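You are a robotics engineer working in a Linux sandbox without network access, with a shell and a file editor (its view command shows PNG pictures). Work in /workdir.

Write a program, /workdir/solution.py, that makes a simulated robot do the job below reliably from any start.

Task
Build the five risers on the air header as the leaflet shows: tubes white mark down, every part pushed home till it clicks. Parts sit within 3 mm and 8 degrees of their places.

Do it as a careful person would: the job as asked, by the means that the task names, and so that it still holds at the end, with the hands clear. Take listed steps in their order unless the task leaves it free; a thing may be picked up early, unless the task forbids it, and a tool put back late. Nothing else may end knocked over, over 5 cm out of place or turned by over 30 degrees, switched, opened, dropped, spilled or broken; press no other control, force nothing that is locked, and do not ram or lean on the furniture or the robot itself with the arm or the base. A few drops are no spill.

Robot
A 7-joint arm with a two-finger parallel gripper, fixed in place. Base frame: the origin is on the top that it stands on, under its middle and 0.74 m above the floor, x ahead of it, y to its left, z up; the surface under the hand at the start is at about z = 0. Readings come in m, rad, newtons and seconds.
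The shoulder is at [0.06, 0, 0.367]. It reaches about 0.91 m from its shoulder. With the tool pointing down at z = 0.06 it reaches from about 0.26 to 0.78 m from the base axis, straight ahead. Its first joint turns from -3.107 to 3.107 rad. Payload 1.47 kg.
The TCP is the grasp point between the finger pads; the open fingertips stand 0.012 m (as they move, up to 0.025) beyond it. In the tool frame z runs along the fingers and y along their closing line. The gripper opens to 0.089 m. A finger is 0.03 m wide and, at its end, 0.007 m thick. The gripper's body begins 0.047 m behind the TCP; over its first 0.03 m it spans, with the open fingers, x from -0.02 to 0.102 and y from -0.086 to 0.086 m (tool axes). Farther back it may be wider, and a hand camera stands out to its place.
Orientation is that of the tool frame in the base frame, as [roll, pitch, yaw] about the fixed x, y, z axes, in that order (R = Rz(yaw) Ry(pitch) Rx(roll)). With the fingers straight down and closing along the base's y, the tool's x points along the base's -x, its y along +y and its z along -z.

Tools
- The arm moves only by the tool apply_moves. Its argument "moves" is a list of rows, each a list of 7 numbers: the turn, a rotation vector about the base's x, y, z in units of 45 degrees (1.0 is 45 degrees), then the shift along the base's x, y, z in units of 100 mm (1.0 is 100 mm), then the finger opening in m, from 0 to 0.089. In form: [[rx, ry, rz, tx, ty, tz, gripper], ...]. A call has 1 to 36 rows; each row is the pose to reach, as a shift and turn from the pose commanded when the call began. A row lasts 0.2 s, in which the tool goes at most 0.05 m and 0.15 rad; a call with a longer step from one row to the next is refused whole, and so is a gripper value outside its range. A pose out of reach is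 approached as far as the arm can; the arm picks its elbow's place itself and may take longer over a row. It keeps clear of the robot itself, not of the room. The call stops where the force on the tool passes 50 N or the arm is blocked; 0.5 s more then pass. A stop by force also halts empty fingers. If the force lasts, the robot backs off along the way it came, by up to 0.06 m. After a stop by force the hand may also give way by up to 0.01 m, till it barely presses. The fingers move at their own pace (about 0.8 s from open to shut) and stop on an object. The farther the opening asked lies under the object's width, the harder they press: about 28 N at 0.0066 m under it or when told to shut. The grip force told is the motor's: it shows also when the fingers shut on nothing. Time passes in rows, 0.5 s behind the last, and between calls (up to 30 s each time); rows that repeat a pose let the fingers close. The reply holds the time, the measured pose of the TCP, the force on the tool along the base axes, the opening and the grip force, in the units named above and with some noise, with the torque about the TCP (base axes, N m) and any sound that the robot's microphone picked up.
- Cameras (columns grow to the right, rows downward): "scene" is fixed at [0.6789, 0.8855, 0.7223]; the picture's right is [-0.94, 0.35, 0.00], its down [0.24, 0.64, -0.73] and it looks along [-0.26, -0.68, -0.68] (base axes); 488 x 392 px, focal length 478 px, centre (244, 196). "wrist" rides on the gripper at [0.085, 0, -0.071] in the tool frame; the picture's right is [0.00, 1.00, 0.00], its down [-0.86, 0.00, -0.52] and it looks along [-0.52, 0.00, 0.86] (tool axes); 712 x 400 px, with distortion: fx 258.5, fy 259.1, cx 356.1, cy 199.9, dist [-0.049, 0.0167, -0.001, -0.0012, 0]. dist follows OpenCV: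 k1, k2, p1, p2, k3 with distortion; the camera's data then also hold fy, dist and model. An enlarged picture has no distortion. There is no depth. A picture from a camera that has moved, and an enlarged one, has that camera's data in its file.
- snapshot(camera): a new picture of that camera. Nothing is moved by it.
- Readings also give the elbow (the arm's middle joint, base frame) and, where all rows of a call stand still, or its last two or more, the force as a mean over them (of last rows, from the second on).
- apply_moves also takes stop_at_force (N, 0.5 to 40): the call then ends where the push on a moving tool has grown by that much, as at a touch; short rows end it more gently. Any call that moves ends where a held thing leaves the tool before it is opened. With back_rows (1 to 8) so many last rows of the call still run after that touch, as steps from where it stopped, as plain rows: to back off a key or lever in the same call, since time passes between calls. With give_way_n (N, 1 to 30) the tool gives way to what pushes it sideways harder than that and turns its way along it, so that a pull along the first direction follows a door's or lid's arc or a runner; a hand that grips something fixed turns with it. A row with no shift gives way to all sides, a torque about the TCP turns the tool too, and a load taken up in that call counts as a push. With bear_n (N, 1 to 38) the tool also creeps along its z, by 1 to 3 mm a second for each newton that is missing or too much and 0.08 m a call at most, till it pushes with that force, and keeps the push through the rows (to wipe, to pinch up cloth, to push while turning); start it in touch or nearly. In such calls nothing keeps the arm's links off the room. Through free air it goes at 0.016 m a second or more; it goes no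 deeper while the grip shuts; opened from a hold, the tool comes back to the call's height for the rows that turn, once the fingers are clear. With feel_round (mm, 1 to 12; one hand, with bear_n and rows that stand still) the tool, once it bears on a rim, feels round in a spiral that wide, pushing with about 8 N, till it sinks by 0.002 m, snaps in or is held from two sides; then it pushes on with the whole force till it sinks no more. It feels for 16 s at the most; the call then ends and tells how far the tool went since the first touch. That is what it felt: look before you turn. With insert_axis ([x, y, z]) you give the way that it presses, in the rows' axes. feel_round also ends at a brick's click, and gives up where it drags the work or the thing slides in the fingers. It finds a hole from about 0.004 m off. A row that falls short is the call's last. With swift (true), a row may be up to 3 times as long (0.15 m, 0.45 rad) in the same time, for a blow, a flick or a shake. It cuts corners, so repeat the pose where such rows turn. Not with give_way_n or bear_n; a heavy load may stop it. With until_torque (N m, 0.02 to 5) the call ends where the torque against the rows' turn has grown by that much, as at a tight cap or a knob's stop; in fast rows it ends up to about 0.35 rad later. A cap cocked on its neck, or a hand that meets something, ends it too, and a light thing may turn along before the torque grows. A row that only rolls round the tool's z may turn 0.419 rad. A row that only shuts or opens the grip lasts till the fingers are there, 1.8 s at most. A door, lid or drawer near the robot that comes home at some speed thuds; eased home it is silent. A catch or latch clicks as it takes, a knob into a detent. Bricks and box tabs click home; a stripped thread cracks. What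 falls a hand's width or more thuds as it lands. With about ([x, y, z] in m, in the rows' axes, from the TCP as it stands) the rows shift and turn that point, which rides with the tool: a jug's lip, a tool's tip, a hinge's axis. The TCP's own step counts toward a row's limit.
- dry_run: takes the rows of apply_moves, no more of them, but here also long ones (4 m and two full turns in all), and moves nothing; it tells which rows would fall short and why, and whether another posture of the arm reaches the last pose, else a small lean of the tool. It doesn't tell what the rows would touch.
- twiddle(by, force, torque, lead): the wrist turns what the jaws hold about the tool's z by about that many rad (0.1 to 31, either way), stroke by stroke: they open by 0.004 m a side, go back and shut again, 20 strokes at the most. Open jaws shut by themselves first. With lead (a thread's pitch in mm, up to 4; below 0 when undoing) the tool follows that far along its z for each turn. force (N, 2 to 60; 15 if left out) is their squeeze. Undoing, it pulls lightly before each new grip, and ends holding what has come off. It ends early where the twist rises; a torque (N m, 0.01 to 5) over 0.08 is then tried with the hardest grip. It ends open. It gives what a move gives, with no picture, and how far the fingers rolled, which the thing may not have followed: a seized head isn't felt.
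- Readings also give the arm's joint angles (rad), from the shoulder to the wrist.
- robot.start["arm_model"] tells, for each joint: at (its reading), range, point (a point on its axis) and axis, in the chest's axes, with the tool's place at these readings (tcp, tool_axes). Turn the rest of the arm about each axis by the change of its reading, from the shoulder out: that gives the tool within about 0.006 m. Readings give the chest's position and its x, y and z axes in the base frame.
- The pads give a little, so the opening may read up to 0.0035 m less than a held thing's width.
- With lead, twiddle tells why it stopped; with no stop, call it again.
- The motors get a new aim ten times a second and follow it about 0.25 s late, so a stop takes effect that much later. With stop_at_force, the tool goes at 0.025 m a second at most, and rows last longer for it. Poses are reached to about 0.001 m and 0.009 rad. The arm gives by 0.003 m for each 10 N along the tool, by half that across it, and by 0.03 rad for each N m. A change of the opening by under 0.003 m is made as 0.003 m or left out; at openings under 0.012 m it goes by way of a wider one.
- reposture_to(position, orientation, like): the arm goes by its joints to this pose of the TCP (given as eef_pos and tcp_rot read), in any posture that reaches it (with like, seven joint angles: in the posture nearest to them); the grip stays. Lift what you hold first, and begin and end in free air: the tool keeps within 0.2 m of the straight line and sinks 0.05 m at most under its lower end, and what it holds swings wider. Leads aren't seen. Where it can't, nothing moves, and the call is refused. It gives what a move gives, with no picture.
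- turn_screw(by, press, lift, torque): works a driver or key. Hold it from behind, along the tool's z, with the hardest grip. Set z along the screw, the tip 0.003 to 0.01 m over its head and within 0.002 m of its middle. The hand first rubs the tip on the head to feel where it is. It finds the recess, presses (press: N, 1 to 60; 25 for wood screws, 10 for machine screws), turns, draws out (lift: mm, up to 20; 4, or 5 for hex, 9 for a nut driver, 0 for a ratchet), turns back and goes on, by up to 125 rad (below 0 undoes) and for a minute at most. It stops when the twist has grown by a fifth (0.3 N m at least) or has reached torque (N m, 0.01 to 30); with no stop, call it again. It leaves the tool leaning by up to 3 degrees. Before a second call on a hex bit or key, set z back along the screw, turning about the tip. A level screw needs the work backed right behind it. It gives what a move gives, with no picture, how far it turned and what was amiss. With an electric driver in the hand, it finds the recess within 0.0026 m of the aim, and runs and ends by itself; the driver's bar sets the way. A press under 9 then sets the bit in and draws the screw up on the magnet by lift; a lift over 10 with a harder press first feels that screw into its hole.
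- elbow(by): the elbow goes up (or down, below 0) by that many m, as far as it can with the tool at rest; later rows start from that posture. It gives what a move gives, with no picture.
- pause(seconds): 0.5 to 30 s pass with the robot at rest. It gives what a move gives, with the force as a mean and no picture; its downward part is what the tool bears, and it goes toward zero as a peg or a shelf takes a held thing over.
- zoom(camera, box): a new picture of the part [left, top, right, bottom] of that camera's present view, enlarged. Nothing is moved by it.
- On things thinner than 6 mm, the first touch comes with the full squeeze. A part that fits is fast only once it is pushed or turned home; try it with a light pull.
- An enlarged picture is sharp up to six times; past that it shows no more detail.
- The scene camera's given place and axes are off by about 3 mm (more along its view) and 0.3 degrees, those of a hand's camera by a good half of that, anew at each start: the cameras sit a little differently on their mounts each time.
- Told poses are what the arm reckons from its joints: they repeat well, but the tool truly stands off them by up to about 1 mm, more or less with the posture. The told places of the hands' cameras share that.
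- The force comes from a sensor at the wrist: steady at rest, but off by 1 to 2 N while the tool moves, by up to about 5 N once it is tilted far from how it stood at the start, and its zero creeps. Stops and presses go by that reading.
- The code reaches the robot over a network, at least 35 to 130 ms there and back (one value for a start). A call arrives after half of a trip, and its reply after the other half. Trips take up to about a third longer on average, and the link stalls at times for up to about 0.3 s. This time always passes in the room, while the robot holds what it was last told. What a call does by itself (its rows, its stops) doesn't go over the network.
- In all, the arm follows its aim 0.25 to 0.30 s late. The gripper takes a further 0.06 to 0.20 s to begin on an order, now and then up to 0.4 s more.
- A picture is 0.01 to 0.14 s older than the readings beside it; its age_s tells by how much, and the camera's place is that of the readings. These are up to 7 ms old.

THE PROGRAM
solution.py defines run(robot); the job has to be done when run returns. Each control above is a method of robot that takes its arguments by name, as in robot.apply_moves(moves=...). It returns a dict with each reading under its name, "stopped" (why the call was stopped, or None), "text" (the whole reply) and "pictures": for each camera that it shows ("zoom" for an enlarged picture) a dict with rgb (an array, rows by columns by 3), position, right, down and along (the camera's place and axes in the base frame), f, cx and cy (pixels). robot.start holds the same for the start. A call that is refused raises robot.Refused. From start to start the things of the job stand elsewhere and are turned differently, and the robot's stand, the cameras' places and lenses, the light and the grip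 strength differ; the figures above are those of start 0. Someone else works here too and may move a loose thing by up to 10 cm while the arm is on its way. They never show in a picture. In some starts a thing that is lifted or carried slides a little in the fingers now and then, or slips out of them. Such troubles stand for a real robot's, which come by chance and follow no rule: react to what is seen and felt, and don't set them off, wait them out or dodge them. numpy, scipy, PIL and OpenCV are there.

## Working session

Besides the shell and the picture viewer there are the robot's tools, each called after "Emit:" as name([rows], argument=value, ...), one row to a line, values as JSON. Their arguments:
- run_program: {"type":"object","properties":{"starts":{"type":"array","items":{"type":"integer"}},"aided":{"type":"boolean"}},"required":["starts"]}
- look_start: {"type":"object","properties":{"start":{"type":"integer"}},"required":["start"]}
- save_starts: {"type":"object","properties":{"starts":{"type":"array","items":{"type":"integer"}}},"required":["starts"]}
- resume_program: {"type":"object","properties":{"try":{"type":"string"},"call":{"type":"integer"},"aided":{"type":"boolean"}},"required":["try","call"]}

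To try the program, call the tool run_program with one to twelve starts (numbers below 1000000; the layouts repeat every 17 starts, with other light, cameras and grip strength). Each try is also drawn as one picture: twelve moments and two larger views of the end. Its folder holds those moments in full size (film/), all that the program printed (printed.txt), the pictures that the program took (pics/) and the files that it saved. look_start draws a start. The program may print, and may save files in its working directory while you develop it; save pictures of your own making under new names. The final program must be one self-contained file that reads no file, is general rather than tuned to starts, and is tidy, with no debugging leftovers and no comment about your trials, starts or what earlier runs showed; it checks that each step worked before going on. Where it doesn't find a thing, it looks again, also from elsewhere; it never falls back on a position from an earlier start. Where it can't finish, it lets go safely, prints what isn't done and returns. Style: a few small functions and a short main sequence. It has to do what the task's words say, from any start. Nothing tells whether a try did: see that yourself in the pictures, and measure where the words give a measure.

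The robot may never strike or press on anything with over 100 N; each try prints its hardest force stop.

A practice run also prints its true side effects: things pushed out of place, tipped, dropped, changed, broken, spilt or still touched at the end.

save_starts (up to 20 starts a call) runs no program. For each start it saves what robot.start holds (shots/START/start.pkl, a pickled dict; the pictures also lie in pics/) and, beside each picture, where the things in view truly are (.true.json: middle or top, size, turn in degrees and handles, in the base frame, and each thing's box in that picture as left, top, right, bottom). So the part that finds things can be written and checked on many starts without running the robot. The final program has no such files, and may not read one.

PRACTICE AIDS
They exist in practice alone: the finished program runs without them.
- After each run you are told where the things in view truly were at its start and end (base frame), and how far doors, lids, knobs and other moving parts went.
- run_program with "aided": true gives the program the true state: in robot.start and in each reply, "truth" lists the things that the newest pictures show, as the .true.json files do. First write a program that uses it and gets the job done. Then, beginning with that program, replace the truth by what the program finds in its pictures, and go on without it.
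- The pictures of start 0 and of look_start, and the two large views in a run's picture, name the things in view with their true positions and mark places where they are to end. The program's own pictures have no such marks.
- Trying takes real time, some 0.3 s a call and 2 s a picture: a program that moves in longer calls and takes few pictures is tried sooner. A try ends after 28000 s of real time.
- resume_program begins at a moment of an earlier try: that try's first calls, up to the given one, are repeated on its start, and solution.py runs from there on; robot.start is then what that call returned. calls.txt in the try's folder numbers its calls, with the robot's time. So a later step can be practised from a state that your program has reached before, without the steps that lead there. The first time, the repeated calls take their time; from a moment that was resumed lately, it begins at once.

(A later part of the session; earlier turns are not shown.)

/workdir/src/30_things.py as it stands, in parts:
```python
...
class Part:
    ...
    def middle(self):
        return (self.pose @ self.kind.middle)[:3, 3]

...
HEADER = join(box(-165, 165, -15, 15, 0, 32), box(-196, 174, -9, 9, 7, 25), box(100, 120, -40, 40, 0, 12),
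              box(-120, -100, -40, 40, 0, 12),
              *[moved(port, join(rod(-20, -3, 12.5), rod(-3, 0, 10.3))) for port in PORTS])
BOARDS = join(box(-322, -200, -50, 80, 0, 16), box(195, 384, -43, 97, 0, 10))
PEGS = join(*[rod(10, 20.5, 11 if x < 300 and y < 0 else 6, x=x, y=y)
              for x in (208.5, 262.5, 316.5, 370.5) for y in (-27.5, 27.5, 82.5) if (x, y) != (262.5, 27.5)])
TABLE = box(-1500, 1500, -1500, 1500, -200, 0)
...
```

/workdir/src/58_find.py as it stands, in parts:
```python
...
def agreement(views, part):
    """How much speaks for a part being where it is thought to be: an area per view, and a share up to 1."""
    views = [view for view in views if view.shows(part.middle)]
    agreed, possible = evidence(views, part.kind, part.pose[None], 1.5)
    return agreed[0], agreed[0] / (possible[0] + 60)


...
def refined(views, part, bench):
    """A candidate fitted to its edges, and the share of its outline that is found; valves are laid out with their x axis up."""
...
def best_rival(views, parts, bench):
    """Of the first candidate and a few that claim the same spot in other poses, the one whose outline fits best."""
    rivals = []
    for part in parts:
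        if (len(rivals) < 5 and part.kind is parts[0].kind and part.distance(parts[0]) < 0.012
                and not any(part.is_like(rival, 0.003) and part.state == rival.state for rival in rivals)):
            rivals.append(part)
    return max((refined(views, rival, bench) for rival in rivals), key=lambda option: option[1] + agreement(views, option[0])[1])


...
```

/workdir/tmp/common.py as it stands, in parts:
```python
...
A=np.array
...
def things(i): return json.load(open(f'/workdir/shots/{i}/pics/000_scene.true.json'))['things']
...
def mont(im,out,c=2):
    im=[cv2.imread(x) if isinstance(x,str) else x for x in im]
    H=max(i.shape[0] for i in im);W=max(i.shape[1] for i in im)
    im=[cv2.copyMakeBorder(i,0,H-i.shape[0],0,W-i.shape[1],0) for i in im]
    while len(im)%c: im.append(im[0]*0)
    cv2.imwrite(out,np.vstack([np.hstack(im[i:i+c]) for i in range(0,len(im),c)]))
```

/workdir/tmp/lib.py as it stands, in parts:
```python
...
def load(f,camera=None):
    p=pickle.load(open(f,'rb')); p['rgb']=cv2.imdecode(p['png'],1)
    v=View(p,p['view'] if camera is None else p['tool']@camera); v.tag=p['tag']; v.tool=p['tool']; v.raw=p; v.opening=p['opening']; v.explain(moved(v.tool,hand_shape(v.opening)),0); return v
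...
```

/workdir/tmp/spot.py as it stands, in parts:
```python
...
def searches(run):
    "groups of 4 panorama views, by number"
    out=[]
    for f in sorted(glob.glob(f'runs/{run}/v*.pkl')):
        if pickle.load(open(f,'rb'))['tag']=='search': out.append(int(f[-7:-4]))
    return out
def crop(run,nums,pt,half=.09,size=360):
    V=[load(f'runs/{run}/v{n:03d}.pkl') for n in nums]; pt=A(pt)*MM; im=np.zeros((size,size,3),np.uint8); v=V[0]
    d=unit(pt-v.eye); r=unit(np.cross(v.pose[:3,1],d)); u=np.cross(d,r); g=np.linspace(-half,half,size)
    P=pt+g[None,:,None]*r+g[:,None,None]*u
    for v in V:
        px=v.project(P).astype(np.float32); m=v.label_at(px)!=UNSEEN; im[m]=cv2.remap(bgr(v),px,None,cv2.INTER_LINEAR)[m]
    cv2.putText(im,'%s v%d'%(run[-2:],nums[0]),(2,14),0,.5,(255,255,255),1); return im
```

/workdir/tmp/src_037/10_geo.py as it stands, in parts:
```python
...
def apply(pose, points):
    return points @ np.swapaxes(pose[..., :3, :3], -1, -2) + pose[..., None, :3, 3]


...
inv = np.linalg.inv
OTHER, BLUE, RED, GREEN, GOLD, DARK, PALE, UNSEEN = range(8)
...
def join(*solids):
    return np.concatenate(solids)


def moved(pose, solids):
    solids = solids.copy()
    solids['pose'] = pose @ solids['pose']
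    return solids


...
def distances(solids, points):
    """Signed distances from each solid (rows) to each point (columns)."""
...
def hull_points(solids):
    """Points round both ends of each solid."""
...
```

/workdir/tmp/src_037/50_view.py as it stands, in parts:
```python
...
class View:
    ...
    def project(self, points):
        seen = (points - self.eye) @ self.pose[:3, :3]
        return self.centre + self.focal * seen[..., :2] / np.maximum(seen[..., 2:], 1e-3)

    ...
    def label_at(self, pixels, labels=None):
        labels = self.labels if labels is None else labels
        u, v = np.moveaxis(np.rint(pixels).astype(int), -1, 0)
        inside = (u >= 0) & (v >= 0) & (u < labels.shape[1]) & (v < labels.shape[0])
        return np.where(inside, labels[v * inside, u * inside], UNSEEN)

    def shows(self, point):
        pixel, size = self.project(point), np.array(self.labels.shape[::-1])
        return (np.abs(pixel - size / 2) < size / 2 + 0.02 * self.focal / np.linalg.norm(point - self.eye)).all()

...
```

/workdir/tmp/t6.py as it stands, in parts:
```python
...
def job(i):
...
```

```bash
cd /workdir && cat src/70_job.py; cat tmp/lib.py; cat mk.sh
```

```text
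# ---------------------------------------------------------------- handling a part

JOINT_STIFFNESS = np.array([610, 610, 900, 900, 900, 550, 550])


def heading_error(pose, goal):
    """The turn about its axis that gives a part the goal's heading."""
    return np.arctan2(pose[:3, 1] @ goal[:3, 0], pose[:3, 0] @ goal[:3, 0])


def feel_to(arm, pose, force, pace=0.005):
    """Moves to a pose unless something is in the way; returns how far short the tool stays."""
    arm.move(pose, stop_at_force=force, pace=pace)
    return np.linalg.norm(between(arm.pose, pose)[:3])


def stand_off(arm, shop, plan):
    """Brings the open hand before a part and looks at it; returns the tool's pose for gripping it."""
    part, before = plan.part, plan.part.pose
    arm.grip(plan.jaws[1])
    arm.travel(shop.solids(), plan.pick_q, before @ plan.grasp @ BACK)
    check_on(arm, shop, part)
    return part.pose @ turn(Z, heading_error(part.pose, before)) @ plan.grasp


def release(arm, shop, plan):
    """Opens the hand and backs off."""
    arm.load = None
    shop.forget(plan.part)
    arm.grip(plan.jaws[1])
    feel_to(arm, arm.pose @ BACK, 10)


def let_go(arm, shop, plan, state):
    """Releases a part, and checks that it stays."""
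    part = plan.part
    release(arm, shop, plan)
    part.pose = settled(part.kind, part.pose, shop.bench) if state == 'resting' else part.pose
    shop.loose, shop.astray, part.state = shop.loose + [part], None, state
    check_on(arm, shop, part)


def take_hold(arm, shop, plan, tool):
    """Goes in from the stand-off and grips the part."""
    part, (shut, wide) = plan.part, plan.jaws
    around = join(shop.solids(part), moved(part.pose, part.kind.handle))
    if not is_near(arm.pose, tool @ BACK, 0.014, 0.28) or hand_clearance(around, tool, wide) < 0:
        raise Setback(f'the {part.kind.name} has to be taken another way')
    if not is_near(arm.pose, tool @ BACK, 0.0025, 0.035):
        feel_to(arm, tool @ BACK, 5)
    if feel_to(arm, tool, 5) > 0.0025 or not 0.7 * shut < arm.grip(0) < wide - 0.002:
        release(arm, shop, plan)
        raise Setback(f'the {part.kind.name} could not be gripped')
    shop.forget(part)
    centred = shift(tool[:3, 1] * (tool[:3, 1] @ between(tool, arm.pose)[:3]))
    arm.load, part.pose, part.state = part, centred @ part.pose, 'held'


def carry(arm, shop, tool, q):
    """Takes the held part to just above where it is with the tool at a pose."""
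    arm.travel(shop.solids(), q, lifted(tool, tool @ inv(arm.pose) @ arm.load.pose))


def lay_down(arm, shop, tool, q):
    carry(arm, shop, tool, q)
    feel_to(arm, tool, 4, pace=0.003)


@contextlib.contextmanager
def holding(arm, shop, plan):
    """Picks a part up; it goes back where it was unless it is left elsewhere."""
    state, tool = plan.part.state, stand_off(arm, shop, plan)
    take_hold(arm, shop, plan, tool)
    if feel_to(arm, lifted(tool, plan.part.pose), 15) > 0.005:
        let_go(arm, shop, plan, state)
        raise Setback(f'the {plan.part.kind.name} does not come free')
    q = arm.q
    try:
        yield
    finally:
        if arm.load:
            lay_down(arm, shop, tool, q)
            let_go(arm, shop, plan, state)


def aim(arm, shop, riser):
    """Looks at the held part and at the riser; returns the tool's pose that puts the part nearly home."""
    part, top = arm.load, shop.fast[riser][-1]
    held, below = inspect(arm, shop, part), inspect(arm, shop, top)
    part.pose = part.pose if held is None else held
    aside = np.zeros(3) if below is None else between(top.pose, below)[:3] * (1, 1, 0)
    seat = shift(aside) @ NEARLY_HOME @ shop.seat(riser)
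    tool = seat @ turn(Z, -heading_error(part.pose, seat)) @ inv(part.pose) @ arm.pose
    if part.pose[2, 2] < 0.8 or hand_clearance(shop.solids(), shift(0.003 * Z) @ tool, arm.reply['opening']) < 0:
        raise Setback(f'the {part.kind.name} sits badly in the fingers')
    return tool


def insert(arm, shop, riser):
    """Slides the held part nearly home; after a miss it aims nearer or farther, which the camera judges least well."""
    part = arm.load
    for farther in (0, 0.004, -0.004):
        tool = aim(arm, shop, riser)
        tool = shift(farther * unit((part.middle - (arm.pose @ arm.camera)[:3, 3]) * (1, 1, 0))) @ tool
        feel_to(arm, shift((part.kind.sink + 0.002) * Z) @ tool, 5)
        slack = min(0.003, part.kind.sink / 4)
        if feel_to(arm, tool, 4, pace=0.002) > slack:
            arm.nudge(np.zeros(6), rest=1, bear_n=10, feel_round=4, insert_axis=[0, 0, -1])
        left = between(arm.pose, tool)[:3]
        if np.linalg.norm(left[:2]) < 0.005 and left[2] > -slack:
            seat = shop.seat(riser)
            part.pose = SEATED @ seat @ turn(Z, -heading_error(part.pose, seat))
            return
        feel_to(arm, shift(0.03 * Z) @ arm.pose, 15)
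        feel_to(arm, lifted(tool, part.pose), 10)
    part.misses += 1
    raise Setback(f'the {part.kind.name} does not go in')


def face_front(arm, shop, part, seat):
    """Turns a seated valve until its handle faces the front."""
    for _ in range(3):
        plan = plan_twist(shop.solids(part), part, heading_error(part.pose, seat), arm.q)
        if plan is None:
            break
        tool = stand_off(arm, shop, plan)
        if abs(heading_error(part.pose, seat)) > 0.04:
            take_hold(arm, shop, plan, tool)
            arm.nudge(np.r_[0, 0, 0, heading_error(part.pose, seat) * Z], until_torque=0.6)
            let_go(arm, shop, plan, 'seated')
        if abs(heading_error(part.pose, seat)) < 0.06:
            return
    raise Setback(f'the {part.kind.name} could not be turned to the front')


def bear_down(arm, idle, clicks):
    """From a touch, presses straight down, harder and harder, until a click is heard; then eases off."""
    touch, total = arm.pose, np.zeros(6)
    for push in (13, 21, 28, 34, 39, 43, 44, 44):
        j, force = jacobian(links(arm.q)), np.array(arm.reply.get('mean force', arm.reply['contact_force'])) - idle
        slip = between(arm.pose, touch)
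        if arm.clicks > clicks or force[2] > 41 or np.linalg.norm(slip[:3]) > 0.008:
            break
        step = (j / JOINT_STIFFNESS @ j.T)[:, :3] @ (force - push * Z) + 0.5 * slip * (1, 1, 0, 1, 1, 1)
        total += step
        if arm.nudge(step, rest=2, pace=0.003)['stopped']:
            return
    arm.nudge(-total, pace=0.005)


def press(arm, shop, part, seat):
    """Presses a seated part home with the shut fingertips."""
    solids, poses, clicks = shop.solids(part), seat @ turn(Z, circle(24)), arm.clicks
    on_top = shift((part.kind.length + fingertip(0)) * Z) @ DOWNWARD
    costs = stance_costs(solids, poses @ on_top, (0, 0)) + 0.3 * np.linalg.norm(between(arm.pose, poses @ on_top)[:, 3:], axis=1)
    stance = best_stance(solids, poses, on_top, costs, (0, 0), arm.q)
    if stance is None:
        raise Setback(f'the {part.kind.name} cannot be reached from above')
    arm.grip(0)
    tool = poses[stance[1]] @ on_top
    arm.travel(shop.solids(), stance[2][2], lifted(tool, seat))
    idle = arm.force()
    touched = arm.move(shift(-0.006 * Z) @ tool, stop_at_force=3, pace=0.002)['stopped']
    proud = arm.pose[2, 3] - tool[2, 3]
    if touched and proud < 0.005:
        bear_down(arm, idle, clicks)
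    arm.move(lifted(tool, seat))
    if not touched:
        shop.forget(part)
        raise Setback(f'the {part.kind.name} is not on its riser')
    if arm.clicks == clicks:
        part.pose, part.state = shift((proud - SEATED[2, 3]) * Z) @ seat @ turn(Z, -heading_error(part.pose, seat)), 'resting'
        if proud < 0.005 and (part.kind.mark or len(part.kind.handle)):
            part.pose = part.pose @ part.kind.end_for_end
        else:
            part.misses = 2
        raise Setback(f'the {part.kind.name} does not click')


# ---------------------------------------------------------------- the job

def move_aside(arm, shop, parts):
    """Lays the first of the parts that can be fetched on a free spot, where it is easy to take."""
    for part, height in itertools.product(parts, (0.0015, 0.009, 0.017)):
        grasps = firm_grasps(part.kind) + rough_grasps(shop.solids(part), part)
        plan = plan_move(shop.solids(part), part, grasps, shop.lay_bys(part, height), arm.q)
        if plan:
            with holding(arm, shop, plan):
                lay_down(arm, shop, plan.place, plan.place_q)
                return release(arm, shop, plan)
    shop.forget(parts[0])
    raise Setback(f'the {parts[0].kind.name} cannot be reached')


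def shut_in(arm, shop):
    """The loose parts that could not be fetched from beside the finished risers."""
    risers = moved(shop.bench, join(*[moved(port, rod(0, 140, 22)) for port in PORTS]))
    return [part for part in shop.loose if part.pose[2, 2] < 0.9 and distances(risers, part.middle[None] + 0.06 * Z).min() < 0.07
            and not plan_move(join(shop.solids(part), risers), part, firm_grasps(part.kind), shop.lay_bys(part, 0.0015), arm.q)]


def fetch(arm, shop, riser):
    """Seats the riser's next part and returns it; or only brings one within easy reach, and returns None."""
    home = Part(shop.to_come(riser)[0], shop.seat(riser))
    parts = sorted((part for part in shop.loose if part.kind is home.kind), key=home.distance)
    if not parts:
        raise Setback(f'no {home.kind.name} is to be seen')
    if home.distance(parts[0]) < 0.02:
        parts = parts[:1]
        if parts[0].state == 'seated' and parts[0].pose[2, 2] > 0.9:
            return parts[0]
    for part in (part for part in parts if part.misses < 2):
        plan = plan_move(shop.solids(part), part, firm_grasps(part.kind), NEARLY_HOME @ home.pose @ turn(Z, circle(24)), arm.q)
        if plan:
            with holding(arm, shop, plan):
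                carry(arm, shop, plan.place, plan.place_q)
                insert(arm, shop, riser)
                let_go(arm, shop, plan, 'seated')
            return part
    neighbours = [other for other in shop.loose if other not in parts and other.distance(parts[0]) < 0.07]
    return move_aside(arm, shop, parts + neighbours)


def add_part(arm, shop, riser):
    """Makes the next part of a riser fast, or takes a step towards that."""
    clicks, seat = arm.clicks, shop.seat(riser)
    try:
        part = fetch(arm, shop, riser)
        if part and arm.clicks == clicks and len(part.kind.handle):
            face_front(arm, shop, part, seat)
        if part and arm.clicks == clicks:
            press(arm, shop, part, seat)
    finally:
        if arm.clicks > clicks:
            shop.fasten(riser)


def set_down(arm):
    """Lowers whatever is in the hand until it touches, and lets it go."""
    arm.load = None
    for _ in range(4):
        if feel_to(arm, shift(-0.15 * Z) @ arm.pose, 4) > 0.005:
            break
    arm.grip(arm.reply['opening'] + 0.010)
    feel_to(arm, arm.pose @ BACK, 10)


def attempt(step, arm, *arguments):
    """Runs a step and returns its result; after a setback, says so, frees the hand and returns None."""
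    try:
        return step(arm, *arguments)
    except (Setback, arm.robot.Refused) as setback:
        print('setback:', setback)
    if arm.load:
        attempt(set_down, arm)


def survey(arm):
    """Finds the bench and the parts, and makes room along the header."""
    shop = measure_bench(arm, find_workplace(arm))
    pick_out(shop, [view for spot in shop.vantages()[:5] for view in look_over(arm, shop, spot)])
    shop.surveyed = True
    for _ in range(6):
        if shop.missing():
            attempt(search, arm, shop)
        parts = shut_in(arm, shop)
        if not parts:
            break
        attempt(move_aside, arm, shop, parts)
    return shop


def build(arm, shop):
    """Works upward, always on the riser whose next part ends lowest, so that the hand has room."""
    tries = collections.Counter()

    def turn_of(riser):
        return shop.seat(riser)[2, 3] + shop.to_come(riser)[0].length + 0.05 * max(0, tries[riser, len(shop.fast[riser])] - 4)

    while waiting := [riser for riser in shop.unfinished() if tries[riser, len(shop.fast[riser])] < 12]:
        riser = min(waiting, key=turn_of)
        kind = shop.to_come(riser)[0]
        if shop.missing() and (shop.astray or all(part.kind is not kind for part in shop.loose)):
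            attempt(search, arm, shop)
        tries[riser, len(shop.fast[riser])] += 1 if any(part.kind is kind for part in shop.loose) else 5
        attempt(add_part, arm, shop, riser)


def stand_clear(arm, shop):
    arm.overlook(shop.solids(), shop.bench[:3, 3] + 0.2 * Z, 0.22, 0)


def run(robot):
    arm = Arm(robot)
    shop = attempt(survey, arm) or attempt(survey, arm)
    if shop is None:
        print('not done: nothing was built')
        return
    build(arm, shop)
    attempt(stand_clear, arm, shop)
    for riser in shop.unfinished():
        print(f'not done on port {riser + 1}:', ', '.join(kind.name for kind in shop.to_come(riser)))
import sys,time,glob; sys.path.insert(0,'/workdir/tmp')
from common import *
import common
tbench=common.bench
for _f in sorted(glob.glob('/workdir/src/*.py')): exec(compile(open(_f).read(),_f,'exec'))
def true_bench(i): c,R=tbench(i); return frame(c,R)
def draw(view,solids,img=None,col=(0,255,0),k=1):
    img=np.ascontiguousarray(view.smooth[:,:,::-1].astype(np.uint8)) if img is None else img
    for P in hull_points(solids):
        if ((P-view.eye)@view.pose[:3,2]).min()<.01: continue
        u=(view.project(P)+.5)*k-.5
        if np.abs(u).max()<1e4: cv2.polylines(img,[cv2.convexHull((u*16).astype(np.int32))],True,col,1,cv2.LINE_AA,4)
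    return img
PAL=A([(90,130,160),(255,80,0),(0,0,255),(0,200,0),(0,230,255),(0,0,0),(255,255,255),(160,160,160),(200,0,200)],np.uint8)
def load(f,camera=None):
    p=pickle.load(open(f,'rb')); p['rgb']=cv2.imdecode(p['png'],1)
    v=View(p,p['view'] if camera is None else p['tool']@camera); v.tag=p['tag']; v.tool=p['tool']; v.raw=p; v.opening=p['opening']; v.explain(moved(v.tool,hand_shape(v.opening)),0); return v
def views(i,tag,camera=None):
    out=[]
    for f in sorted(glob.glob(f'/workdir/survey/{i}/v*.pkl')):
        if pickle.load(open(f,'rb'))['tag'].startswith(tag): out.append(load(f,camera))
    return out
def first(i): return pickle.load(open(f'/workdir/survey/{i}/first.pkl','rb'))
def bgr(v): return np.ascontiguousarray(v.smooth[:,:,::-1].astype(np.uint8))

def show(view,rods,half=None,k=None,span=1,size=300,centre=None,others=NOTHING):
    c=rods['pose'][:,:3,3].mean(0) if centre is None else centre; z=(c-view.eye)@view.pose[:3,2]; half=half or .04
    u=view.project(c); k=size/2/(half*view.focal/z)
    M=A([[k,0,size/2-k*u[0]],[0,k,size/2-k*u[1]]]); im=cv2.warpAffine(bgr(view),M,(size,size),flags=cv2.INTER_CUBIC)
    P,W,o,w,tr=edges(view,rods,span*MM,others); w=tr
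    for p,ww in zip(view.project(P)@M[:,:2].T+M[:,2],w): cv2.circle(im,tuple((p*16).astype(int)),14,(0,255,0) if ww>.1 else (255,0,255),-1,cv2.LINE_AA,4)
    return im

ALL=dict(KINDS,port=PORT)
class FakeArm:
    def __init__(s,pose): s.pose=pose; s.load=None
#!/bin/sh
cd /workdir && cat src/*.py dev/hook.py | sed "s/DROPRATE/${1:-0}/; s/signal.alarm(4500)/signal.alarm(7000)/" > solution.py && python -m py_compile solution.py && wc -l solution.py
```

```bash
cd /workdir && export OMP_NUM_THREADS=1 OPENBLAS_NUM_THREADS=1 && cat > tmp/t32.py <<'EOF'
import lib
from lib import *
import t6
_ref=lib.refined
def ref(views,part,bench):
    r=_ref(views,part,bench)
    if part.kind.name=='dust plug':
        p=r[0]; lo=apply(p.pose,hull_points(p.kind.body))[...,2].min()
        print('  rival',(part.middle*1000).round(1),'t%.0f'%np.degrees(np.arccos(np.clip(part.pose[2,2],-1,1))),'->',(p.middle*1000).round(1),'t%.0f'%np.degrees(np.arccos(np.clip(p.pose[2,2],-1,1))),'low %.1f'%(lo*1000),'outline %.2f agree %.2f'%(r[1],agreement(views,p)[1]),len(views), 'bench xy',(apply(inv(bench),p.middle[None])[0]*1000).round())
    return r
lib.refined=ref
for i in [int(a) for a in sys.argv[1:]]:
    print(t6.job(i)[0]); print([ (np.round(A(t['centre'])*1000,1),t['tilt']) for t in things(i) if 'plug' in t['name']])
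EOF
(python tmp/t32.py 7 11 > tmp/o1.txt &  python tmp/t32.py 14 12 > tmp/o2.txt; wait); cat tmp/o1.txt tmp/o2.txt
```

```text
  rival [790.6 -63.3   9.6] t0 -> [790.5 -62.9   9.6] t0 low 0.1 outline 0.59 agree 0.94 7 bench xy [301. 148.  10.]
  rival [793.5 -61.8   8.9] t90 -> [794.  -61.2   8.9] t90 low 0.1 outline 0.28 agree 0.82 7 bench xy [305. 150.   9.]
  rival [789.9 -63.2   8.9] t90 -> [791.4 -63.1   8.9] t90 low 0.1 outline 0.26 agree 0.81 7 bench xy [302. 148.   9.]
  rival [790.3 -63.9   8.9] t90 -> [790.4 -62.6   8.9] t90 low 0.1 outline 0.27 agree 0.82 7 bench xy [301. 148.   9.]
  rival [792.3 -61.6   9.6] t180 -> [790.2 -62.7   9.6] t180 low 0.1 outline 0.21 agree 0.81 7 bench xy [301. 148.  10.]
  rival [ 526.6 -154.7    9.6] t0 -> [ 526.  -154.6    9.6] t0 low 0.1 outline 0.64 agree 0.91 3 bench xy [37. 56. 10.]
  rival [ 524.1 -152.5    8.9] t90 -> [ 523.9 -153.5    8.9] t90 low 0.1 outline 0.18 agree 0.75 3 bench xy [35. 57.  9.]
  rival [ 526.8 -153.1    9.6] t180 -> [ 526.  -154.6   16.8] t180 low 7.3 outline 0.63 agree 0.93 3 bench xy [37. 56. 17.]
  rival [ 526.3 -156.5    8.9] t90 -> [ 526.7 -156.7    8.9] t90 low 0.1 outline 0.17 agree 0.75 3 bench xy [37. 54.  9.]
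  rival [ 526.  -151.2    8.9] t90 -> [ 526.9 -151.9    8.9] t90 low 0.1 outline 0.20 agree 0.75 3 bench xy [38. 58.  9.]
7: 11 found 14s |[] dust  0.93 e7 t180/0 z17; roll -6 roll -5 roll -10
[(array([791., -62.,  10.]), 0), (array([ 527., -154.,   10.]), 0)]
  rival [ 779.4 -144.    19.5] t0 -> [ 780.3 -144.7   19.5] t0 low 10.0 outline 0.46 agree 0.89 4 bench xy [340.  66.  20.]
  rival [ 780.8 -144.8   19.5] t180 -> [ 779.9 -144.8   27. ] t180 low 17.5 outline 0.51 agree 0.87 4 bench xy [340.  66.  27.]
  rival [ 778.8 -145.3   18.8] t90 -> [ 780.7 -145.3   18.8] t90 low 10.0 outline 0.30 agree 0.79 4 bench xy [341.  65.  19.]
  rival [ 803.2 -305.1    9.5] t0 -> [ 803.9 -306.1    9.5] t0 low 0.0 outline 0.36 agree 0.49 6 bench xy [365. -95.   9.]
  rival [ 803.9 -306.7    8.8] t90 -> [ 803.  -305.6    8.8] t90 low 0.0 outline 0.17 agree 0.45 6 bench xy [364. -95.   9.]
  rival [ 806.5 -306.1    8.8] t90 -> [ 807.  -305.9    8.8] t90 low 0.0 outline 0.13 agree 0.44 6 bench xy [368. -95.   9.]
  rival [ 804.7 -308.6    8.8] t90 -> [ 806.1 -309.4    8.8] t90 low 0.0 outline 0.18 agree 0.47 6 bench xy [367. -99.   9.]
  rival [ 804.1 -308.1    9.5] t180 -> [ 805.  -308.     9.5] t180 low 0.0 outline 0.11 agree 0.44 6 bench xy [366. -97.  10.]
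11: 11 found 14s |[] dust  0.87 e7 t180/0 z27; roll -4 roll 9 roll -10
[(array([ 781., -145.,   20.]), 0), (array([ 805., -307.,   10.]), 0)]
  rival [ 526.2 -103.3    9. ] t0 -> [ 525.3 -103.5    9. ] t0 low -0.5 outline 0.33 agree 0.90 5 bench xy [-15. -85.  10.]
  rival [ 526.7 -102.7    9. ] t180 -> [ 525.  -105.7   20. ] t180 low 10.5 outline 0.53 agree 0.91 5 bench xy [-15. -83.  21.]
  rival [ 527.1 -102.5    8.3] t90 -> [ 528.2 -102.     8.3] t90 low -0.5 outline 0.14 agree 0.79 5 bench xy [-18. -87.   9.]
  rival [ 528.6 -101.7    8.3] t90 -> [ 527.5 -103.7   15.5] t90 low 6.8 outline 0.20 agree 0.83 5 bench xy [-18. -85.  16.]
  rival [ 350.6 -100.9    9. ] t0 -> [ 351.5 -100.6    9. ] t0 low -0.5 outline 0.35 agree 0.53 5 bench xy [158. -89.  10.]
  rival [ 350.7 -102.9    8.3] t90 -> [ 351.9 -103.     8.3] t90 low -0.5 outline 0.13 agree 0.47 5 bench xy [158. -86.   9.]
  rival [ 352.3 -100.4    8.3] t90 -> [350.7 -99.4   8.3] t90 low -0.5 outline 0.17 agree 0.49 5 bench xy [159. -90.   9.]
  rival [ 349.9 -102.     8.3] t90 -> [ 350.4 -101.2    8.2] t90 low -0.5 outline 0.17 agree 0.52 5 bench xy [159. -88.   9.]
  rival [ 349.3 -100.6    9. ] t180 -> [ 351.5 -101.1   17.6] t180 low 8.1 outline 0.34 agree 0.52 5 bench xy [158. -88.  18.]
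14: 11 found 20s |[] coupl 0.65 e3 t100/94 z14; dust  0.91 e10 t180/0 z20; roll -14 roll 20 roll -11
[(array([ 350., -101.,   10.]), 0), (array([ 525., -106.,   10.]), 0)]
  rival [589.1 -70.9   9.3] t0 -> [589.4 -70.6   9.3] t0 low -0.2 outline 0.45 agree 0.86 3 bench xy [143. 275.  10.]
  rival [587.9 -71.1   8.6] t90 -> [589.6 -70.6   8.6] t90 low -0.2 outline 0.31 agree 0.75 3 bench xy [143. 276.   9.]
  rival [592.9 -71.    9.3] t180 -> [593.1 -69.6   9.3] t180 low -0.2 outline 0.21 agree 0.66 3 bench xy [140. 277.  10.]
  rival [593.1 -68.9   8.6] t90 -> [592.5 -69.6   8.6] t90 low -0.2 outline 0.18 agree 0.75 3 bench xy [140. 277.   9.]
  rival [591.5 -67.6   8.6] t90 -> [591.6 -68.3   8.6] t90 low -0.2 outline 0.14 agree 0.67 3 bench xy [140. 275.   9.]
  rival [ 350.9 -215.5    9.3] t0 -> [ 352.  -215.3    9.3] t0 low -0.2 outline 0.54 agree 0.86 5 bench xy [414. 210.  10.]
  rival [ 353.5 -217.8    8.6] t90 -> [ 353.4 -219.8    8.6] t90 low -0.2 outline 0.27 agree 0.73 5 bench xy [416. 214.   9.]
  rival [ 352.5 -217.     9.3] t180 -> [ 352.  -215.    17.4] t180 low 7.9 outline 0.60 agree 0.86 5 bench xy [413. 210.  18.]
12: 11 found 17s |[] dust  0.86 e7 t180/0 z17; roll -7 roll -8 roll -10
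[(array([ 352., -214.,   10.]), 0), (array([590., -68.,  10.]), 0)]
```

```bash
cd /workdir && export OMP_NUM_THREADS=1 OPENBLAS_NUM_THREADS=1 && python - <<'EOF'
s=open('src/58_find.py').read()
old="""    return max((refined(views, rival, bench) for rival in rivals), key=lambda option: option[1] + agreement(views, option[0])[1])
"""
new="""    options, ground = [refined(views, rival, bench) for rival in rivals], moved(bench, join(TABLE, HEADER, BOARDS, PEGS))
    hovering = [max(0, distances(ground, hull_points(part.rods).reshape(-1, 3)).min()) for part, _ in options]
    merits = [outline + agreement(views, part)[1] - 35 * gap for (part, outline), gap in zip(options, hovering)]
    return options[np.argmax(merits)]
"""
assert old in s
s=s.replace(old,new).replace('the one whose outline fits best."""','the one that fits best and does not hover."""')
open('src/58_find.py','w').write(s)
EOF
time python tmp/t6.py; cat tmp/spot.py tmp/t30.py; ls runs | tail -20
```

```text
0: 11 found 21s |[] roll -6 roll 21 roll -10
1: 11 found 16s |[] roll -6 roll 18 roll -16
2: 11 found 10s |[] roll 19 roll -17 roll -9
3: 11 found 12s |[] roll -5 roll -8 roll -9
4: 11 found 20s |[] roll 18 roll 13 roll -3
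5: 11 found 13s |[] roll 17 roll 19 roll -14
6: 11 found 16s |[] roll 19 roll -5 roll -12
7: 11 found 15s |[] roll -6 roll -5 roll -10
8: 11 found 9s |[] roll -2 roll 16 roll -10
9: 11 found 16s |[] roll -4 roll 20 roll -10
10: 11 found 18s |[] roll 6 roll -7 roll -13
11: 11 found 10s |[] roll -4 roll 9 roll -10
12: 11 found 21s |[] roll -7 roll -6 roll -10
13: 11 found 23s |[] roll -6 roll -9 roll -19
14: 11 found 19s |[] coupl 0.65 e3 t100/94 z14; roll -14 roll 15 roll -11
15: 11 found 15s |[] roll -5 roll -6 roll -10
16: 11 found 12s |[] roll -8 roll 5 roll -9
from lib import *
def searches(run):
    "groups of 4 panorama views, by number"
    out=[]
    for f in sorted(glob.glob(f'runs/{run}/v*.pkl')):
        if pickle.load(open(f,'rb'))['tag']=='search': out.append(int(f[-7:-4]))
    return out
def crop(run,nums,pt,half=.09,size=360):
    V=[load(f'runs/{run}/v{n:03d}.pkl') for n in nums]; pt=A(pt)*MM; im=np.zeros((size,size,3),np.uint8); v=V[0]
    d=unit(pt-v.eye); r=unit(np.cross(v.pose[:3,1],d)); u=np.cross(d,r); g=np.linspace(-half,half,size)
    P=pt+g[None,:,None]*r+g[:,None,None]*u
    for v in V:
        px=v.project(P).astype(np.float32); m=v.label_at(px)!=UNSEEN; im[m]=cv2.remap(bgr(v),px,None,cv2.INTER_LINEAR)[m]
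    cv2.putText(im,'%s v%d'%(run[-2:],nums[0]),(2,14),0,.5,(255,255,255),1); return im
from spot import *
import re
ims=[]
for run in ('037_start40','037_start47','037_start52','037_start62'):
    S=searches(run); last=39; L=open(f'runs/{run}/log.txt').read().split('\n'); pend=None
    for l in L:
        m=re.search(r'(look|sight) v(\d+)',l)
        if m: last=int(m.group(2))
        m=re.search(r'DROP \(practice\) (.*?) \[(.*?)\]',l) or re.search(r' (carry) t=\d+ \[(.*?)\].*left the tool',l)
        if m:
            p=[float(x) for x in m.group(2).split()]; n=min(s for s in S if s>last); last=n+3
            im=crop(run,range(n,n+4),[p[0],p[1],20],.11,300); cv2.putText(im,'%s z%.0f'%(m.group(1),p[2]),(2,292),0,.5,(255,255,255),1); ims.append(im)
mont(ims,'tmp/a.png',6)
032_start10
032_start11
032_start12
032_start13
032_start14
032_start15
032_start16
033_start14
034_start16
034_start4
035_start17
035_start20
035_start22
035_start23
035_start26
035_start30
037_start40
037_start47
037_start52
037_start62
real	2m27.757s
user	3m53.229s
sys	0m1.112s
```

```bash
cd /workdir && export OMP_NUM_THREADS=1 OPENBLAS_NUM_THREADS=1 && sed -i "s/if part.kind.name=='dust plug'/if part.kind.name=='coupler'/; s/if 'plug' in t/if 'coupler' in t/" tmp/t32.py && python tmp/t32.py 14; for r in 40 47 52 62; do echo == $r; grep -E "DROP|found|search|still|left the tool|cannot|SETBACK" runs/037_start$r/log.txt | cut -c1-170 | head -70; done
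```

```text
  rival [ 443.9 -114.5    9.9] t90 -> [ 444.6 -116.4    9.9] t90 low -0.5 outline 0.23 agree 0.58 6 bench xy [ 65. -73.  10.]
  rival [ 444.4 -117.7    9.9] t90 -> [ 444.7 -116.5    9.9] t90 low -0.5 outline 0.23 agree 0.58 6 bench xy [ 65. -73.  10.]
  rival [ 437.5 -234.2    9.9] t90 -> [ 436.4 -233.    13.8] t100 low -0.5 outline 0.30 agree 0.65 5 bench xy [74. 44. 14.]
14: 11 found 15s |[] coupl 0.65 e3 t100/94 z14; roll -14 roll 20 roll -11
[(array([ 444., -117.,   10.]), 90), (array([ 436., -236.,   12.]), 94)]
== 40
  39  42 search 
  89  79   found white valve [ 301 -667   10] t90; red valve [ 376 -462   10] t90; coupler [ 382 -758   10] t90; coupler [ 425 -502   10] t90; green valve [ 179 -497   10
 113  87   DROP (practice) short tube [  87.6 -290.6   80.3]
 115  88 SETBACK in add_part the part slipped out of the fingers
 115  88 SETBACK in add_part the part slipped out of the fingers
 115  88 search ['short tube']
 126  98   found short tube [ 100 -292    5] t35
 250 198   DROP (practice) long tube [  91.3 -230.    93. ]
 252 199 SETBACK in add_part the part slipped out of the fingers
 252 199 SETBACK in add_part the part slipped out of the fingers
 252 199 search ['long tube']
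 261 209   found long tube [ 103 -205    4] t76
 326 244 SETBACK in move_aside the long tube cannot be reached
 326 244 SETBACK in add_part the long tube cannot be reached
 326 244 SETBACK in add_part the long tube cannot be reached
 329 244 SETBACK in move_aside the long tube cannot be reached
 329 244 SETBACK in add_part the long tube cannot be reached
 329 244 SETBACK in add_part the long tube cannot be reached
 333 244 SETBACK in move_aside the long tube cannot be reached
 333 244 SETBACK in add_part the long tube cannot be reached
 333 244 SETBACK in add_part the long tube cannot be reached
 336 244 SETBACK in move_aside the long tube cannot be reached
 336 244 SETBACK in add_part the long tube cannot be reached
 336 244 SETBACK in add_part the long tube cannot be reached
 339 244 SETBACK in move_aside the long tube cannot be reached
 339 244 SETBACK in add_part the long tube cannot be reached
 339 244 SETBACK in add_part the long tube cannot be reached
 367 260   DROP (practice) green valve [-192.6 -435.   355.5]
 369 261 SETBACK in add_part the part slipped out of the fingers
 369 261 SETBACK in add_part the part slipped out of the fingers
 369 261 search ['green valve']
 415 305   found gauge [ 120 -595   22] t0
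 461 346   still missing ['green valve']
 461 346 SETBACK in add_part no green valve is to be seen
 461 346 SETBACK in add_part no green valve is to be seen
 578 409 search ['green valve', 'end cap']
 585 417   found short tube [ 104 -269    6] t90; end cap [  70 -509   10] t90
 616 446   found short tube [  95 -214   25] t104
 667 503   still missing ['green valve']
 680 517 SETBACK in add_part the end cap is not where it was thought to be
 680 517 SETBACK in add_part the end cap is not where it was thought to be
 680 517 search ['green valve', 'end cap']
 686 524   found end cap [  69 -453    2] t90
 755 603   still missing ['green valve']
 775 614   DROP (practice) red valve [ 114.3 -491.1   96.3]
 777 615 SETBACK in move_aside the part slipped out of the fingers
 777 615 SETBACK in add_part the part slipped out of the fingers
 777 615 SETBACK in add_part the part slipped out of the fingers
 777 615 search ['green valve', 'red valve']
 785 624   found red valve [   8 -479   10] t90
 859 702   still missing ['green valve']
 889 717 search ['green valve', 'red valve']
 898 726   found red valve [ 100 -509   10] t90
 969 802   still missing ['green valve']
 998 818 search ['green valve', 'red valve']
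1006 827   found red valve [  85 -526   10] t90
1081 903   still missing ['green valve']
1150 955 SETBACK in add_part the red valve does not click
1150 955 SETBACK in add_part the red valve does not click
1305 1065 search ['green valve', 'short tube']
1315 1073   found short tube [  85 -531    6] t90
1333 1088   found long tube [  85 -537    6] t90
1411 1159   still missing ['green valve']
1414 1159 SETBACK in move_aside the end cap cannot be reached
1414 1159 SETBACK in add_part the end cap cannot be reached
1414 1159 SETBACK in add_part the end cap cannot be reached
1431 1171   DROP (practice) short tube [ 183.6 -409.7  216.9]
1433 1172 SETBACK in add_part the part slipped out of the fingers
1433 1172 SETBACK in add_part the part slipped out of the fingers
1433 1172 search ['green valve', 'short tube']
== 47
  40  41 search 
 102  79   found red valve [241 -90  10] t90; gauge [406 264  22] t0; silencer [ 367 -103   10] t95; white valve [357 150  10] t90; green valve [569 143  10] t90; red val
 150 102 search ['white valve']
 159 111   found white valve [416 361  10] t90
 197 128 search ['coupler']
 204 137   found coupler [557  80  10] t90
 378 271   DROP (practice) long tube [751.1 396.9  93.2]
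 380 272 SETBACK in add_part the part slipped out of the fingers
 380 272 SETBACK in add_part the part slipped out of the fingers
 380 272 search ['long tube']
 389 281   found long tube [780 418  11] t107
 405 291     carry t=413 [728.5 207.1 442.8] F [-2.0, -3.2, 2.3] T [0.12, -0.03, 0.26] o 0.0 ['heard: thud', 'stopped: the held thing left the tool; the commanded pose is
 405 291 SETBACK in move_aside the part slipped out of the fingers
 405 291 SETBACK in add_part the part slipped out of the fingers
 405 291 SETBACK in add_part the part slipped out of the fingers
 405 291 search ['long tube']
 413 300   found long tube [802 360   6] t90
 415 300 SETBACK in move_aside the long tube cannot be reached
 415 300 SETBACK in add_part the long tube cannot be reached
 415 300 SETBACK in add_part the long tube cannot be reached
 417 300 SETBACK in move_aside the long tube cannot be reached
 417 300 SETBACK in add_part the long tube cannot be reached
 417 300 SETBACK in add_part the long tube cannot be reached
 421 300 SETBACK in move_aside the long tube cannot be reached
 421 300 SETBACK in add_part the long tube cannot be reached
 421 300 SETBACK in add_part the long tube cannot be reached
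 494 350   DROP (practice) white valve [418.  214.7 155.7]
 496 351 SETBACK in add_part the part slipped out of the fingers
 496 351 SETBACK in add_part the part slipped out of the fingers
 496 351 search ['white valve']
 504 360   found white valve [333 153  10] t90
 657 466   DROP (practice) red valve [677.5 333.4 507.2]
 659 467 SETBACK in move_aside the part slipped out of the fingers
 659 467 SETBACK in add_part the part slipped out of the fingers
 659 467 SETBACK in add_part the part slipped out of the fingers
 659 467 search ['red valve']
 729 553   still missing ['short tube', 'red valve']
 772 572 search ['short tube', 'red valve', 'red valve']
 780 582   found red valve [413 362  10] t90
 848 662   still missing ['short tube', 'red valve']
 923 720   DROP (practice) short tube [593.5 326.2 152.7]
 925 721 SETBACK in add_part the part slipped out of the fingers
 925 721 SETBACK in add_part the part slipped out of the fingers
 925 721 search ['short tube', 'short tube', 'red valve']
 998 815   still missing ['short tube', 'red valve']
1060 862 SETBACK in move_aside the long tube cannot be reached
1060 862 SETBACK in add_part the long tube cannot be reached
1060 862 SETBACK in add_part the long tube cannot be reached
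1119 905   DROP (practice) short tube [733.6 349.9 623.4]
1121 906 SETBACK in add_part the part slipped out of the fingers
1121 906 SETBACK in add_part the part slipped out of the fingers
1121 906 search ['short tube', 'short tube', 'red valve']
1129 916   found short tube [686 467  26] t8
1203 1003   still missing ['short tube', 'red valve']
1311 1080 SETBACK in move_aside the long tube cannot be reached
1311 1080 SETBACK in add_part the long tube cannot be reached
1311 1080 SETBACK in add_part the long tube cannot be reached
1421 1147 SETBACK in move_aside the long tube cannot be reached
1421 1147 SETBACK in add_part the long tube cannot be reached
1421 1147 SETBACK in add_part the long tube cannot be reached
1423 1147 SETBACK in move_aside the long tube cannot be reached
1423 1147 SETBACK in add_part the long tube cannot be reached
1423 1147 SETBACK in add_part the long tube cannot be reached
1425 1147 SETBACK in move_aside the long tube cannot be reached
1425 1147 SETBACK in add_part the long tube cannot be reached
1425 1147 SETBACK in add_part the long tube cannot be reached
1427 1147 SETBACK in move_aside the long tube cannot be reached
1427 1147 SETBACK in add_part the long tube cannot be reached
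1427 1147 SETBACK in add_part the long tube cannot be reached
1430 1147 SETBACK in move_aside the long tube cannot be reached
== 52
  42  43 search 
  98  77   found red valve [ 396 -355   10] t90; gauge [ 285 -226   32] t0; white valve [176 -74  10] t90; red valve [ 531 -276   10] t90; green valve [ 438 -108   10] t9
 139  93 search ['silencer']
 146 103   found silencer [549 -42  10] t95
 162 114   DROP (practice) short tube [ 650.3 -189.7  115.4]
 163 115 SETBACK in add_part the part slipped out of the fingers
 163 115 SETBACK in add_part the part slipped out of the fingers
 163 115 search ['short tube']
 199 150     carry t=174 [768.  -48.7 230.8] F [-0.5, -0.3, -0.1] T [0.04, -0.08, 0.04] o 0.0 ['heard: thud', 'stopped: the held thing left the tool; the commanded pose i
 199 150 SETBACK in add_part the part slipped out of the fingers
 199 150 SETBACK in add_part the part slipped out of the fingers
 199 150 search ['short tube']
 205 158   found short tube [782 -21   6] t90
 376 297   DROP (practice) green valve [ 442.4 -123.5   93.7]
 379 298 SETBACK in add_part the part slipped out of the fingers
 379 298 SETBACK in add_part the part slipped out of the fingers
 379 298 search ['green valve']
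 387 307   found green valve [ 464 -124   10] t90
 466 358 search ['white valve']
 472 366   found white valve [ 229 -381   10] t90
 602 452 search ['end cap']
 608 459   found end cap [ 251 -379   10] t90
 815 615   DROP (practice) short tube [ 650.2 -190.4  152.8]
 817 616 SETBACK in add_part the part slipped out of the fingers
 817 616 SETBACK in add_part the part slipped out of the fingers
 817 616 search ['short tube']
 980 753   DROP (practice) short tube [ 824.7 -256.   432.9]
 982 754 SETBACK in add_part the part slipped out of the fingers
 982 754 SETBACK in add_part the part slipped out of the fingers
 982 754 search ['short tube']
1049 843   still missing ['short tube']
1049 843 SETBACK in add_part no short tube is to be seen
1049 843 SETBACK in add_part no short tube is to be seen
1190 951 search ['short tube']
1268 1043   still missing ['short tube']
1268 1043 SETBACK in add_part no short tube is to be seen
1268 1043 SETBACK in add_part no short tube is to be seen
1268 1043 search ['short tube']
1350 1131   still missing ['short tube']
1350 1131 SETBACK in add_part no short tube is to be seen
1350 1131 SETBACK in add_part no short tube is to be seen
== 62
  39  41 search 
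  87  75   found gauge [699  -5  22] t0; red valve [ 619 -153   10] t90; red valve [616 -67  11] t90; white valve [502 -74  10] t90; green valve [ 403 -102   10] t90; sil
 112  90 SETBACK in move_aside the red valve could not be gripped
 152 107 search ['red valve']
 159 116   found red valve [ 382 -361   10] t90
 180 131   DROP (practice) short tube [ 579.1 -210.5  115.3]
 182 132 SETBACK in add_part the part slipped out of the fingers
 182 132 SETBACK in add_part the part slipped out of the fingers
 182 132 search ['short tube']
 190 142   found short tube [ 528 -107    6] t90
 293 218   DROP (practice) long tube [ 376.1 -112.8  150.3]
 295 219 SETBACK in add_part the part slipped out of the fingers
 295 219 SETBACK in add_part the part slipped out of the fingers
 295 219 search ['long tube']
 306 229   found long tube [284 -33   6] t90
 358 262   DROP (practice) long tube [ 138.  -148.1   95. ]
 360 263 SETBACK in add_part the part slipped out of the fingers
 360 263 SETBACK in add_part the part slipped out of the fingers
 360 263 search ['long tube']
 368 273   found long tube [ 137 -110   11] t97
 404 295 search ['long tube']
 412 304   found long tube [560 -20   6] t90; long tube [  98 -162   11] t97
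 419 310 SETBACK in add_part the long tube has to be taken another way
 419 310 SETBACK in add_part the long tube has to be taken another way
 467 351 SETBACK in move_aside the long tube is not where it was thought to be
 467 351 SETBACK in add_part the long tube is not where it was thought to be
 467 351 SETBACK in add_part the long tube is not where it was thought to be
 467 351 search ['long tube']
 473 359   found long tube [ 137 -148   39] t0
 479 366 SETBACK in add_part the long tube has to be taken another way
 479 366 SETBACK in add_part the long tube has to be taken another way
 494 379   DROP (practice) long tube [ 369.4 -210.4  128.6]
 496 380 SETBACK in add_part the part slipped out of the fingers
 496 380 SETBACK in add_part the part slipped out of the fingers
 496 380 search ['long tube']
 505 390   found long tube [ 373 -128   12] t75
 713 550   DROP (practice) red valve [598.7 -94.1  86.6]
 714 551 SETBACK in add_part the part slipped out of the fingers
 714 551 SETBACK in add_part the part slipped out of the fingers
 714 551 search ['red valve']
 720 558   found red valve [694 -31  10] t90
 854 665 SETBACK in add_part the red valve does not click
 854 665 SETBACK in add_part the red valve does not click
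 871 679   DROP (practice) red valve [ 358.5 -204.1  169.2]
 873 680 SETBACK in add_part the part slipped out of the fingers
 873 680 SETBACK in add_part the part slipped out of the fingers
 873 680 search ['red valve']
 879 688   found red valve [ 265 -170   10] t90
 884 688 SETBACK in move_aside the red valve cannot be reached
 884 688 SETBACK in add_part the red valve cannot be reached
 884 688 SETBACK in add_part the red valve cannot be reached
 889 688 SETBACK in move_aside the red valve cannot be reached
 889 688 SETBACK in add_part the red valve cannot be reached
 889 688 SETBACK in add_part the red valve cannot be reached
 894 688 SETBACK in move_aside the red valve cannot be reached
 894 688 SETBACK in add_part the red valve cannot be reached
 894 688 SETBACK in add_part the red valve cannot be reached
1033 796   DROP (practice) short tube [ 174.2 -220.6   75.3]
1035 797 SETBACK in add_part the part slipped out of the fingers
1035 797 SETBACK in add_part the part slipped out of the fingers
1035 797 search ['short tube']
1043 806   found short tube [ 198 -199   22] t90
1145 877 SETBACK in move_aside the red valve cannot be reached
1145 877 SETBACK in add_part the red valve cannot be reached
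1145 877 SETBACK in add_part the red valve cannot be reached
1242 941 SETBACK in move_aside the red valve cannot be reached
1242 941 SETBACK in add_part the red valve cannot be reached
1242 941 SETBACK in add_part the red valve cannot be reached
1297 966 search ['red valve']
1306 976   found red valve [556 -36  10] t90
```

```bash
cd /workdir && export OMP_NUM_THREADS=1 OPENBLAS_NUM_THREADS=1 && cat tmp/t31.py | head -20; cat > tmp/t33.py <<'EOF'
from spot import *
run='037_start40'
d=pickle.load(open(sorted(glob.glob(f'runs/{run}/s2*.pkl'))[-1],'rb')); print(sorted(glob.glob(f'runs/{run}/s*.pkl')))
S=searches(run); print(S[:120])
pt=A([.103,-.215,.02])
G=[S[i:i+4] for i in range(0,len(S),4)]
ims=[]
for g in G[1:26]:
    V=[load(f'runs/{run}/v{n:03d}.pkl') for n in g]
    if any(v.shows(pt) and v.label_at(v.project(pt),v.unexplained)!=UNSEEN for v in V): ims.append(crop(run,g,pt*1000,.1,300)); print(g[0],(V[0].eye*1000).round())
mont(ims[:12],'tmp/a.png',6)
EOF
python tmp/t33.py
```

```text
from lib import *
def restore(f):
    S=pickle.load(open(f,'rb')); shop=Shop(S['bench'],S['bench']); shop.leaflet=S['leaflet']; shop.surveyed=True
    shop.loose=[Part(KINDS[n],p,s) for n,p,s in S['loose']]; shop.fast=[[Part(ALL[n],p,'fast') for n,p in r] for r in S['fast']]
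    return shop,S['q']
def stats(path,shop):
    q=np.concatenate([np.linspace(a,b,2+int(np.linalg.norm(b-a)/.05)) for a,b in zip(path,path[1:])]); P=links(q)[6][:,:3,3]
    return P[:,2].mean(),P[:,2].max()-max(P[0,2],P[-1,2]),np.linalg.norm(np.diff(P,axis=0),axis=1).sum()/np.linalg.norm(P[-1]-P[0]),np.abs(np.diff(q,axis=0)).max(1).sum(),P[:,2].max()
def job(f):
    shop,q=restore(f)
    if not shop.unfinished(): return
    r=min(shop.unfinished(),key=lambda r:shop.seat(r)[2,3]+shop.to_come(r)[0].length); kind=shop.to_come(r)[0]; seat=shop.seat(r)
    parts=sorted([p for p in shop.loose if p.kind is kind],key=Part(kind,seat).distance)
    if not parts: return
    part=parts[0]; t=time.time(); plan=plan_move(shop.solids(part),part,firm_grasps(kind),NEARLY_HOME@seat@turn(Z,circle(24)),q); tp=time.time()-t
    if not plan: return
    tool=part.pose@plan.grasp; q0=plan.pick_q
    for p in (tool,lifted(tool,part.pose)): q0=follow(q0,p)[0]
    o=plan.jaws[0]; shape=LINK_BALLS+[(6,finger_balls(o)),(6,palm_balls(o)+(0,0,0,.003)),(6,part.skin(tool))]
    P=Passage(shop.solids(part),shape,q0,plan.place_q); a=stats(P.route(),shop); t=time.time(); path=P.low_route(); t=time.time()-t
['runs/037_start40/s079.pkl', 'runs/037_start40/s098.pkl', 'runs/037_start40/s1008.pkl', 'runs/037_start40/s1041.pkl', 'runs/037_start40/s1159.pkl', 'runs/037_start40/s1266.pkl', 'runs/037_start40/s1278.pkl', 'runs/037_start40/s128.pkl', 'runs/037_start40/s1313.pkl', 'runs/037_start40/s1410.pkl', 'runs/037_start40/s1445.pkl', 'runs/037_start40/s1475.pkl', 'runs/037_start40/s1581.pkl', 'runs/037_start40/s159.pkl', 'runs/037_start40/s1668.pkl', 'runs/037_start40/s1758.pkl', 'runs/037_start40/s191.pkl', 'runs/037_start40/s209.pkl', 'runs/037_start40/s244.pkl', 'runs/037_start40/s346.pkl', 'runs/037_start40/s391.pkl',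 'runs/037_start40/s503.pkl', 'runs/037_start40/s603.pkl', 'runs/037_start40/s702.pkl', 'runs/037_start40/s802.pkl', 'runs/037_start40/s903.pkl', 'runs/037_start40/s955.pkl']
[22, 23, 24, 25, 26, 27, 28, 29, 30, 31, 32, 33, 34, 35, 36, 37, 38, 39, 40, 41, 43, 44, 45, 46, 60, 61, 62, 63, 69, 70, 71, 72, 73, 74, 75, 76, 77, 78, 79, 80, 81, 82, 83, 84, 85, 86, 87, 88, 89, 90, 91, 92, 93, 94, 95, 96, 97, 98, 99, 100, 101, 102, 103, 104, 105, 106, 107, 108, 109, 110, 111, 112, 113, 114, 115, 116, 124, 125, 126, 127, 128, 129, 130, 131, 132, 133, 134, 135, 136, 137, 138, 139, 140, 141, 142, 143, 144, 145, 146, 147, 148, 149, 150, 151, 152, 153, 154, 155, 156, 157, 158, 159, 160, 161, 162, 163, 164, 165, 166, 167]
26 [ 318. -375.  330.]
43 [  87. -290.  330.]
60 [  91. -230.  330.]
69 [-193. -435.  329.]
73 [ -15. -354.  330.]
77 [-234. -107.  310.]
81 [ 199. -495.  330.]
85 [ 207. -222.  310.]
93 [ 317. -375.  330.]
124 [  70. -509.  330.]
128 [ 198. -495.  330.]
132 [ -15. -354.  330.]
140 [ 318. -374.  330.]
148 [ 207. -221.  310.]
```

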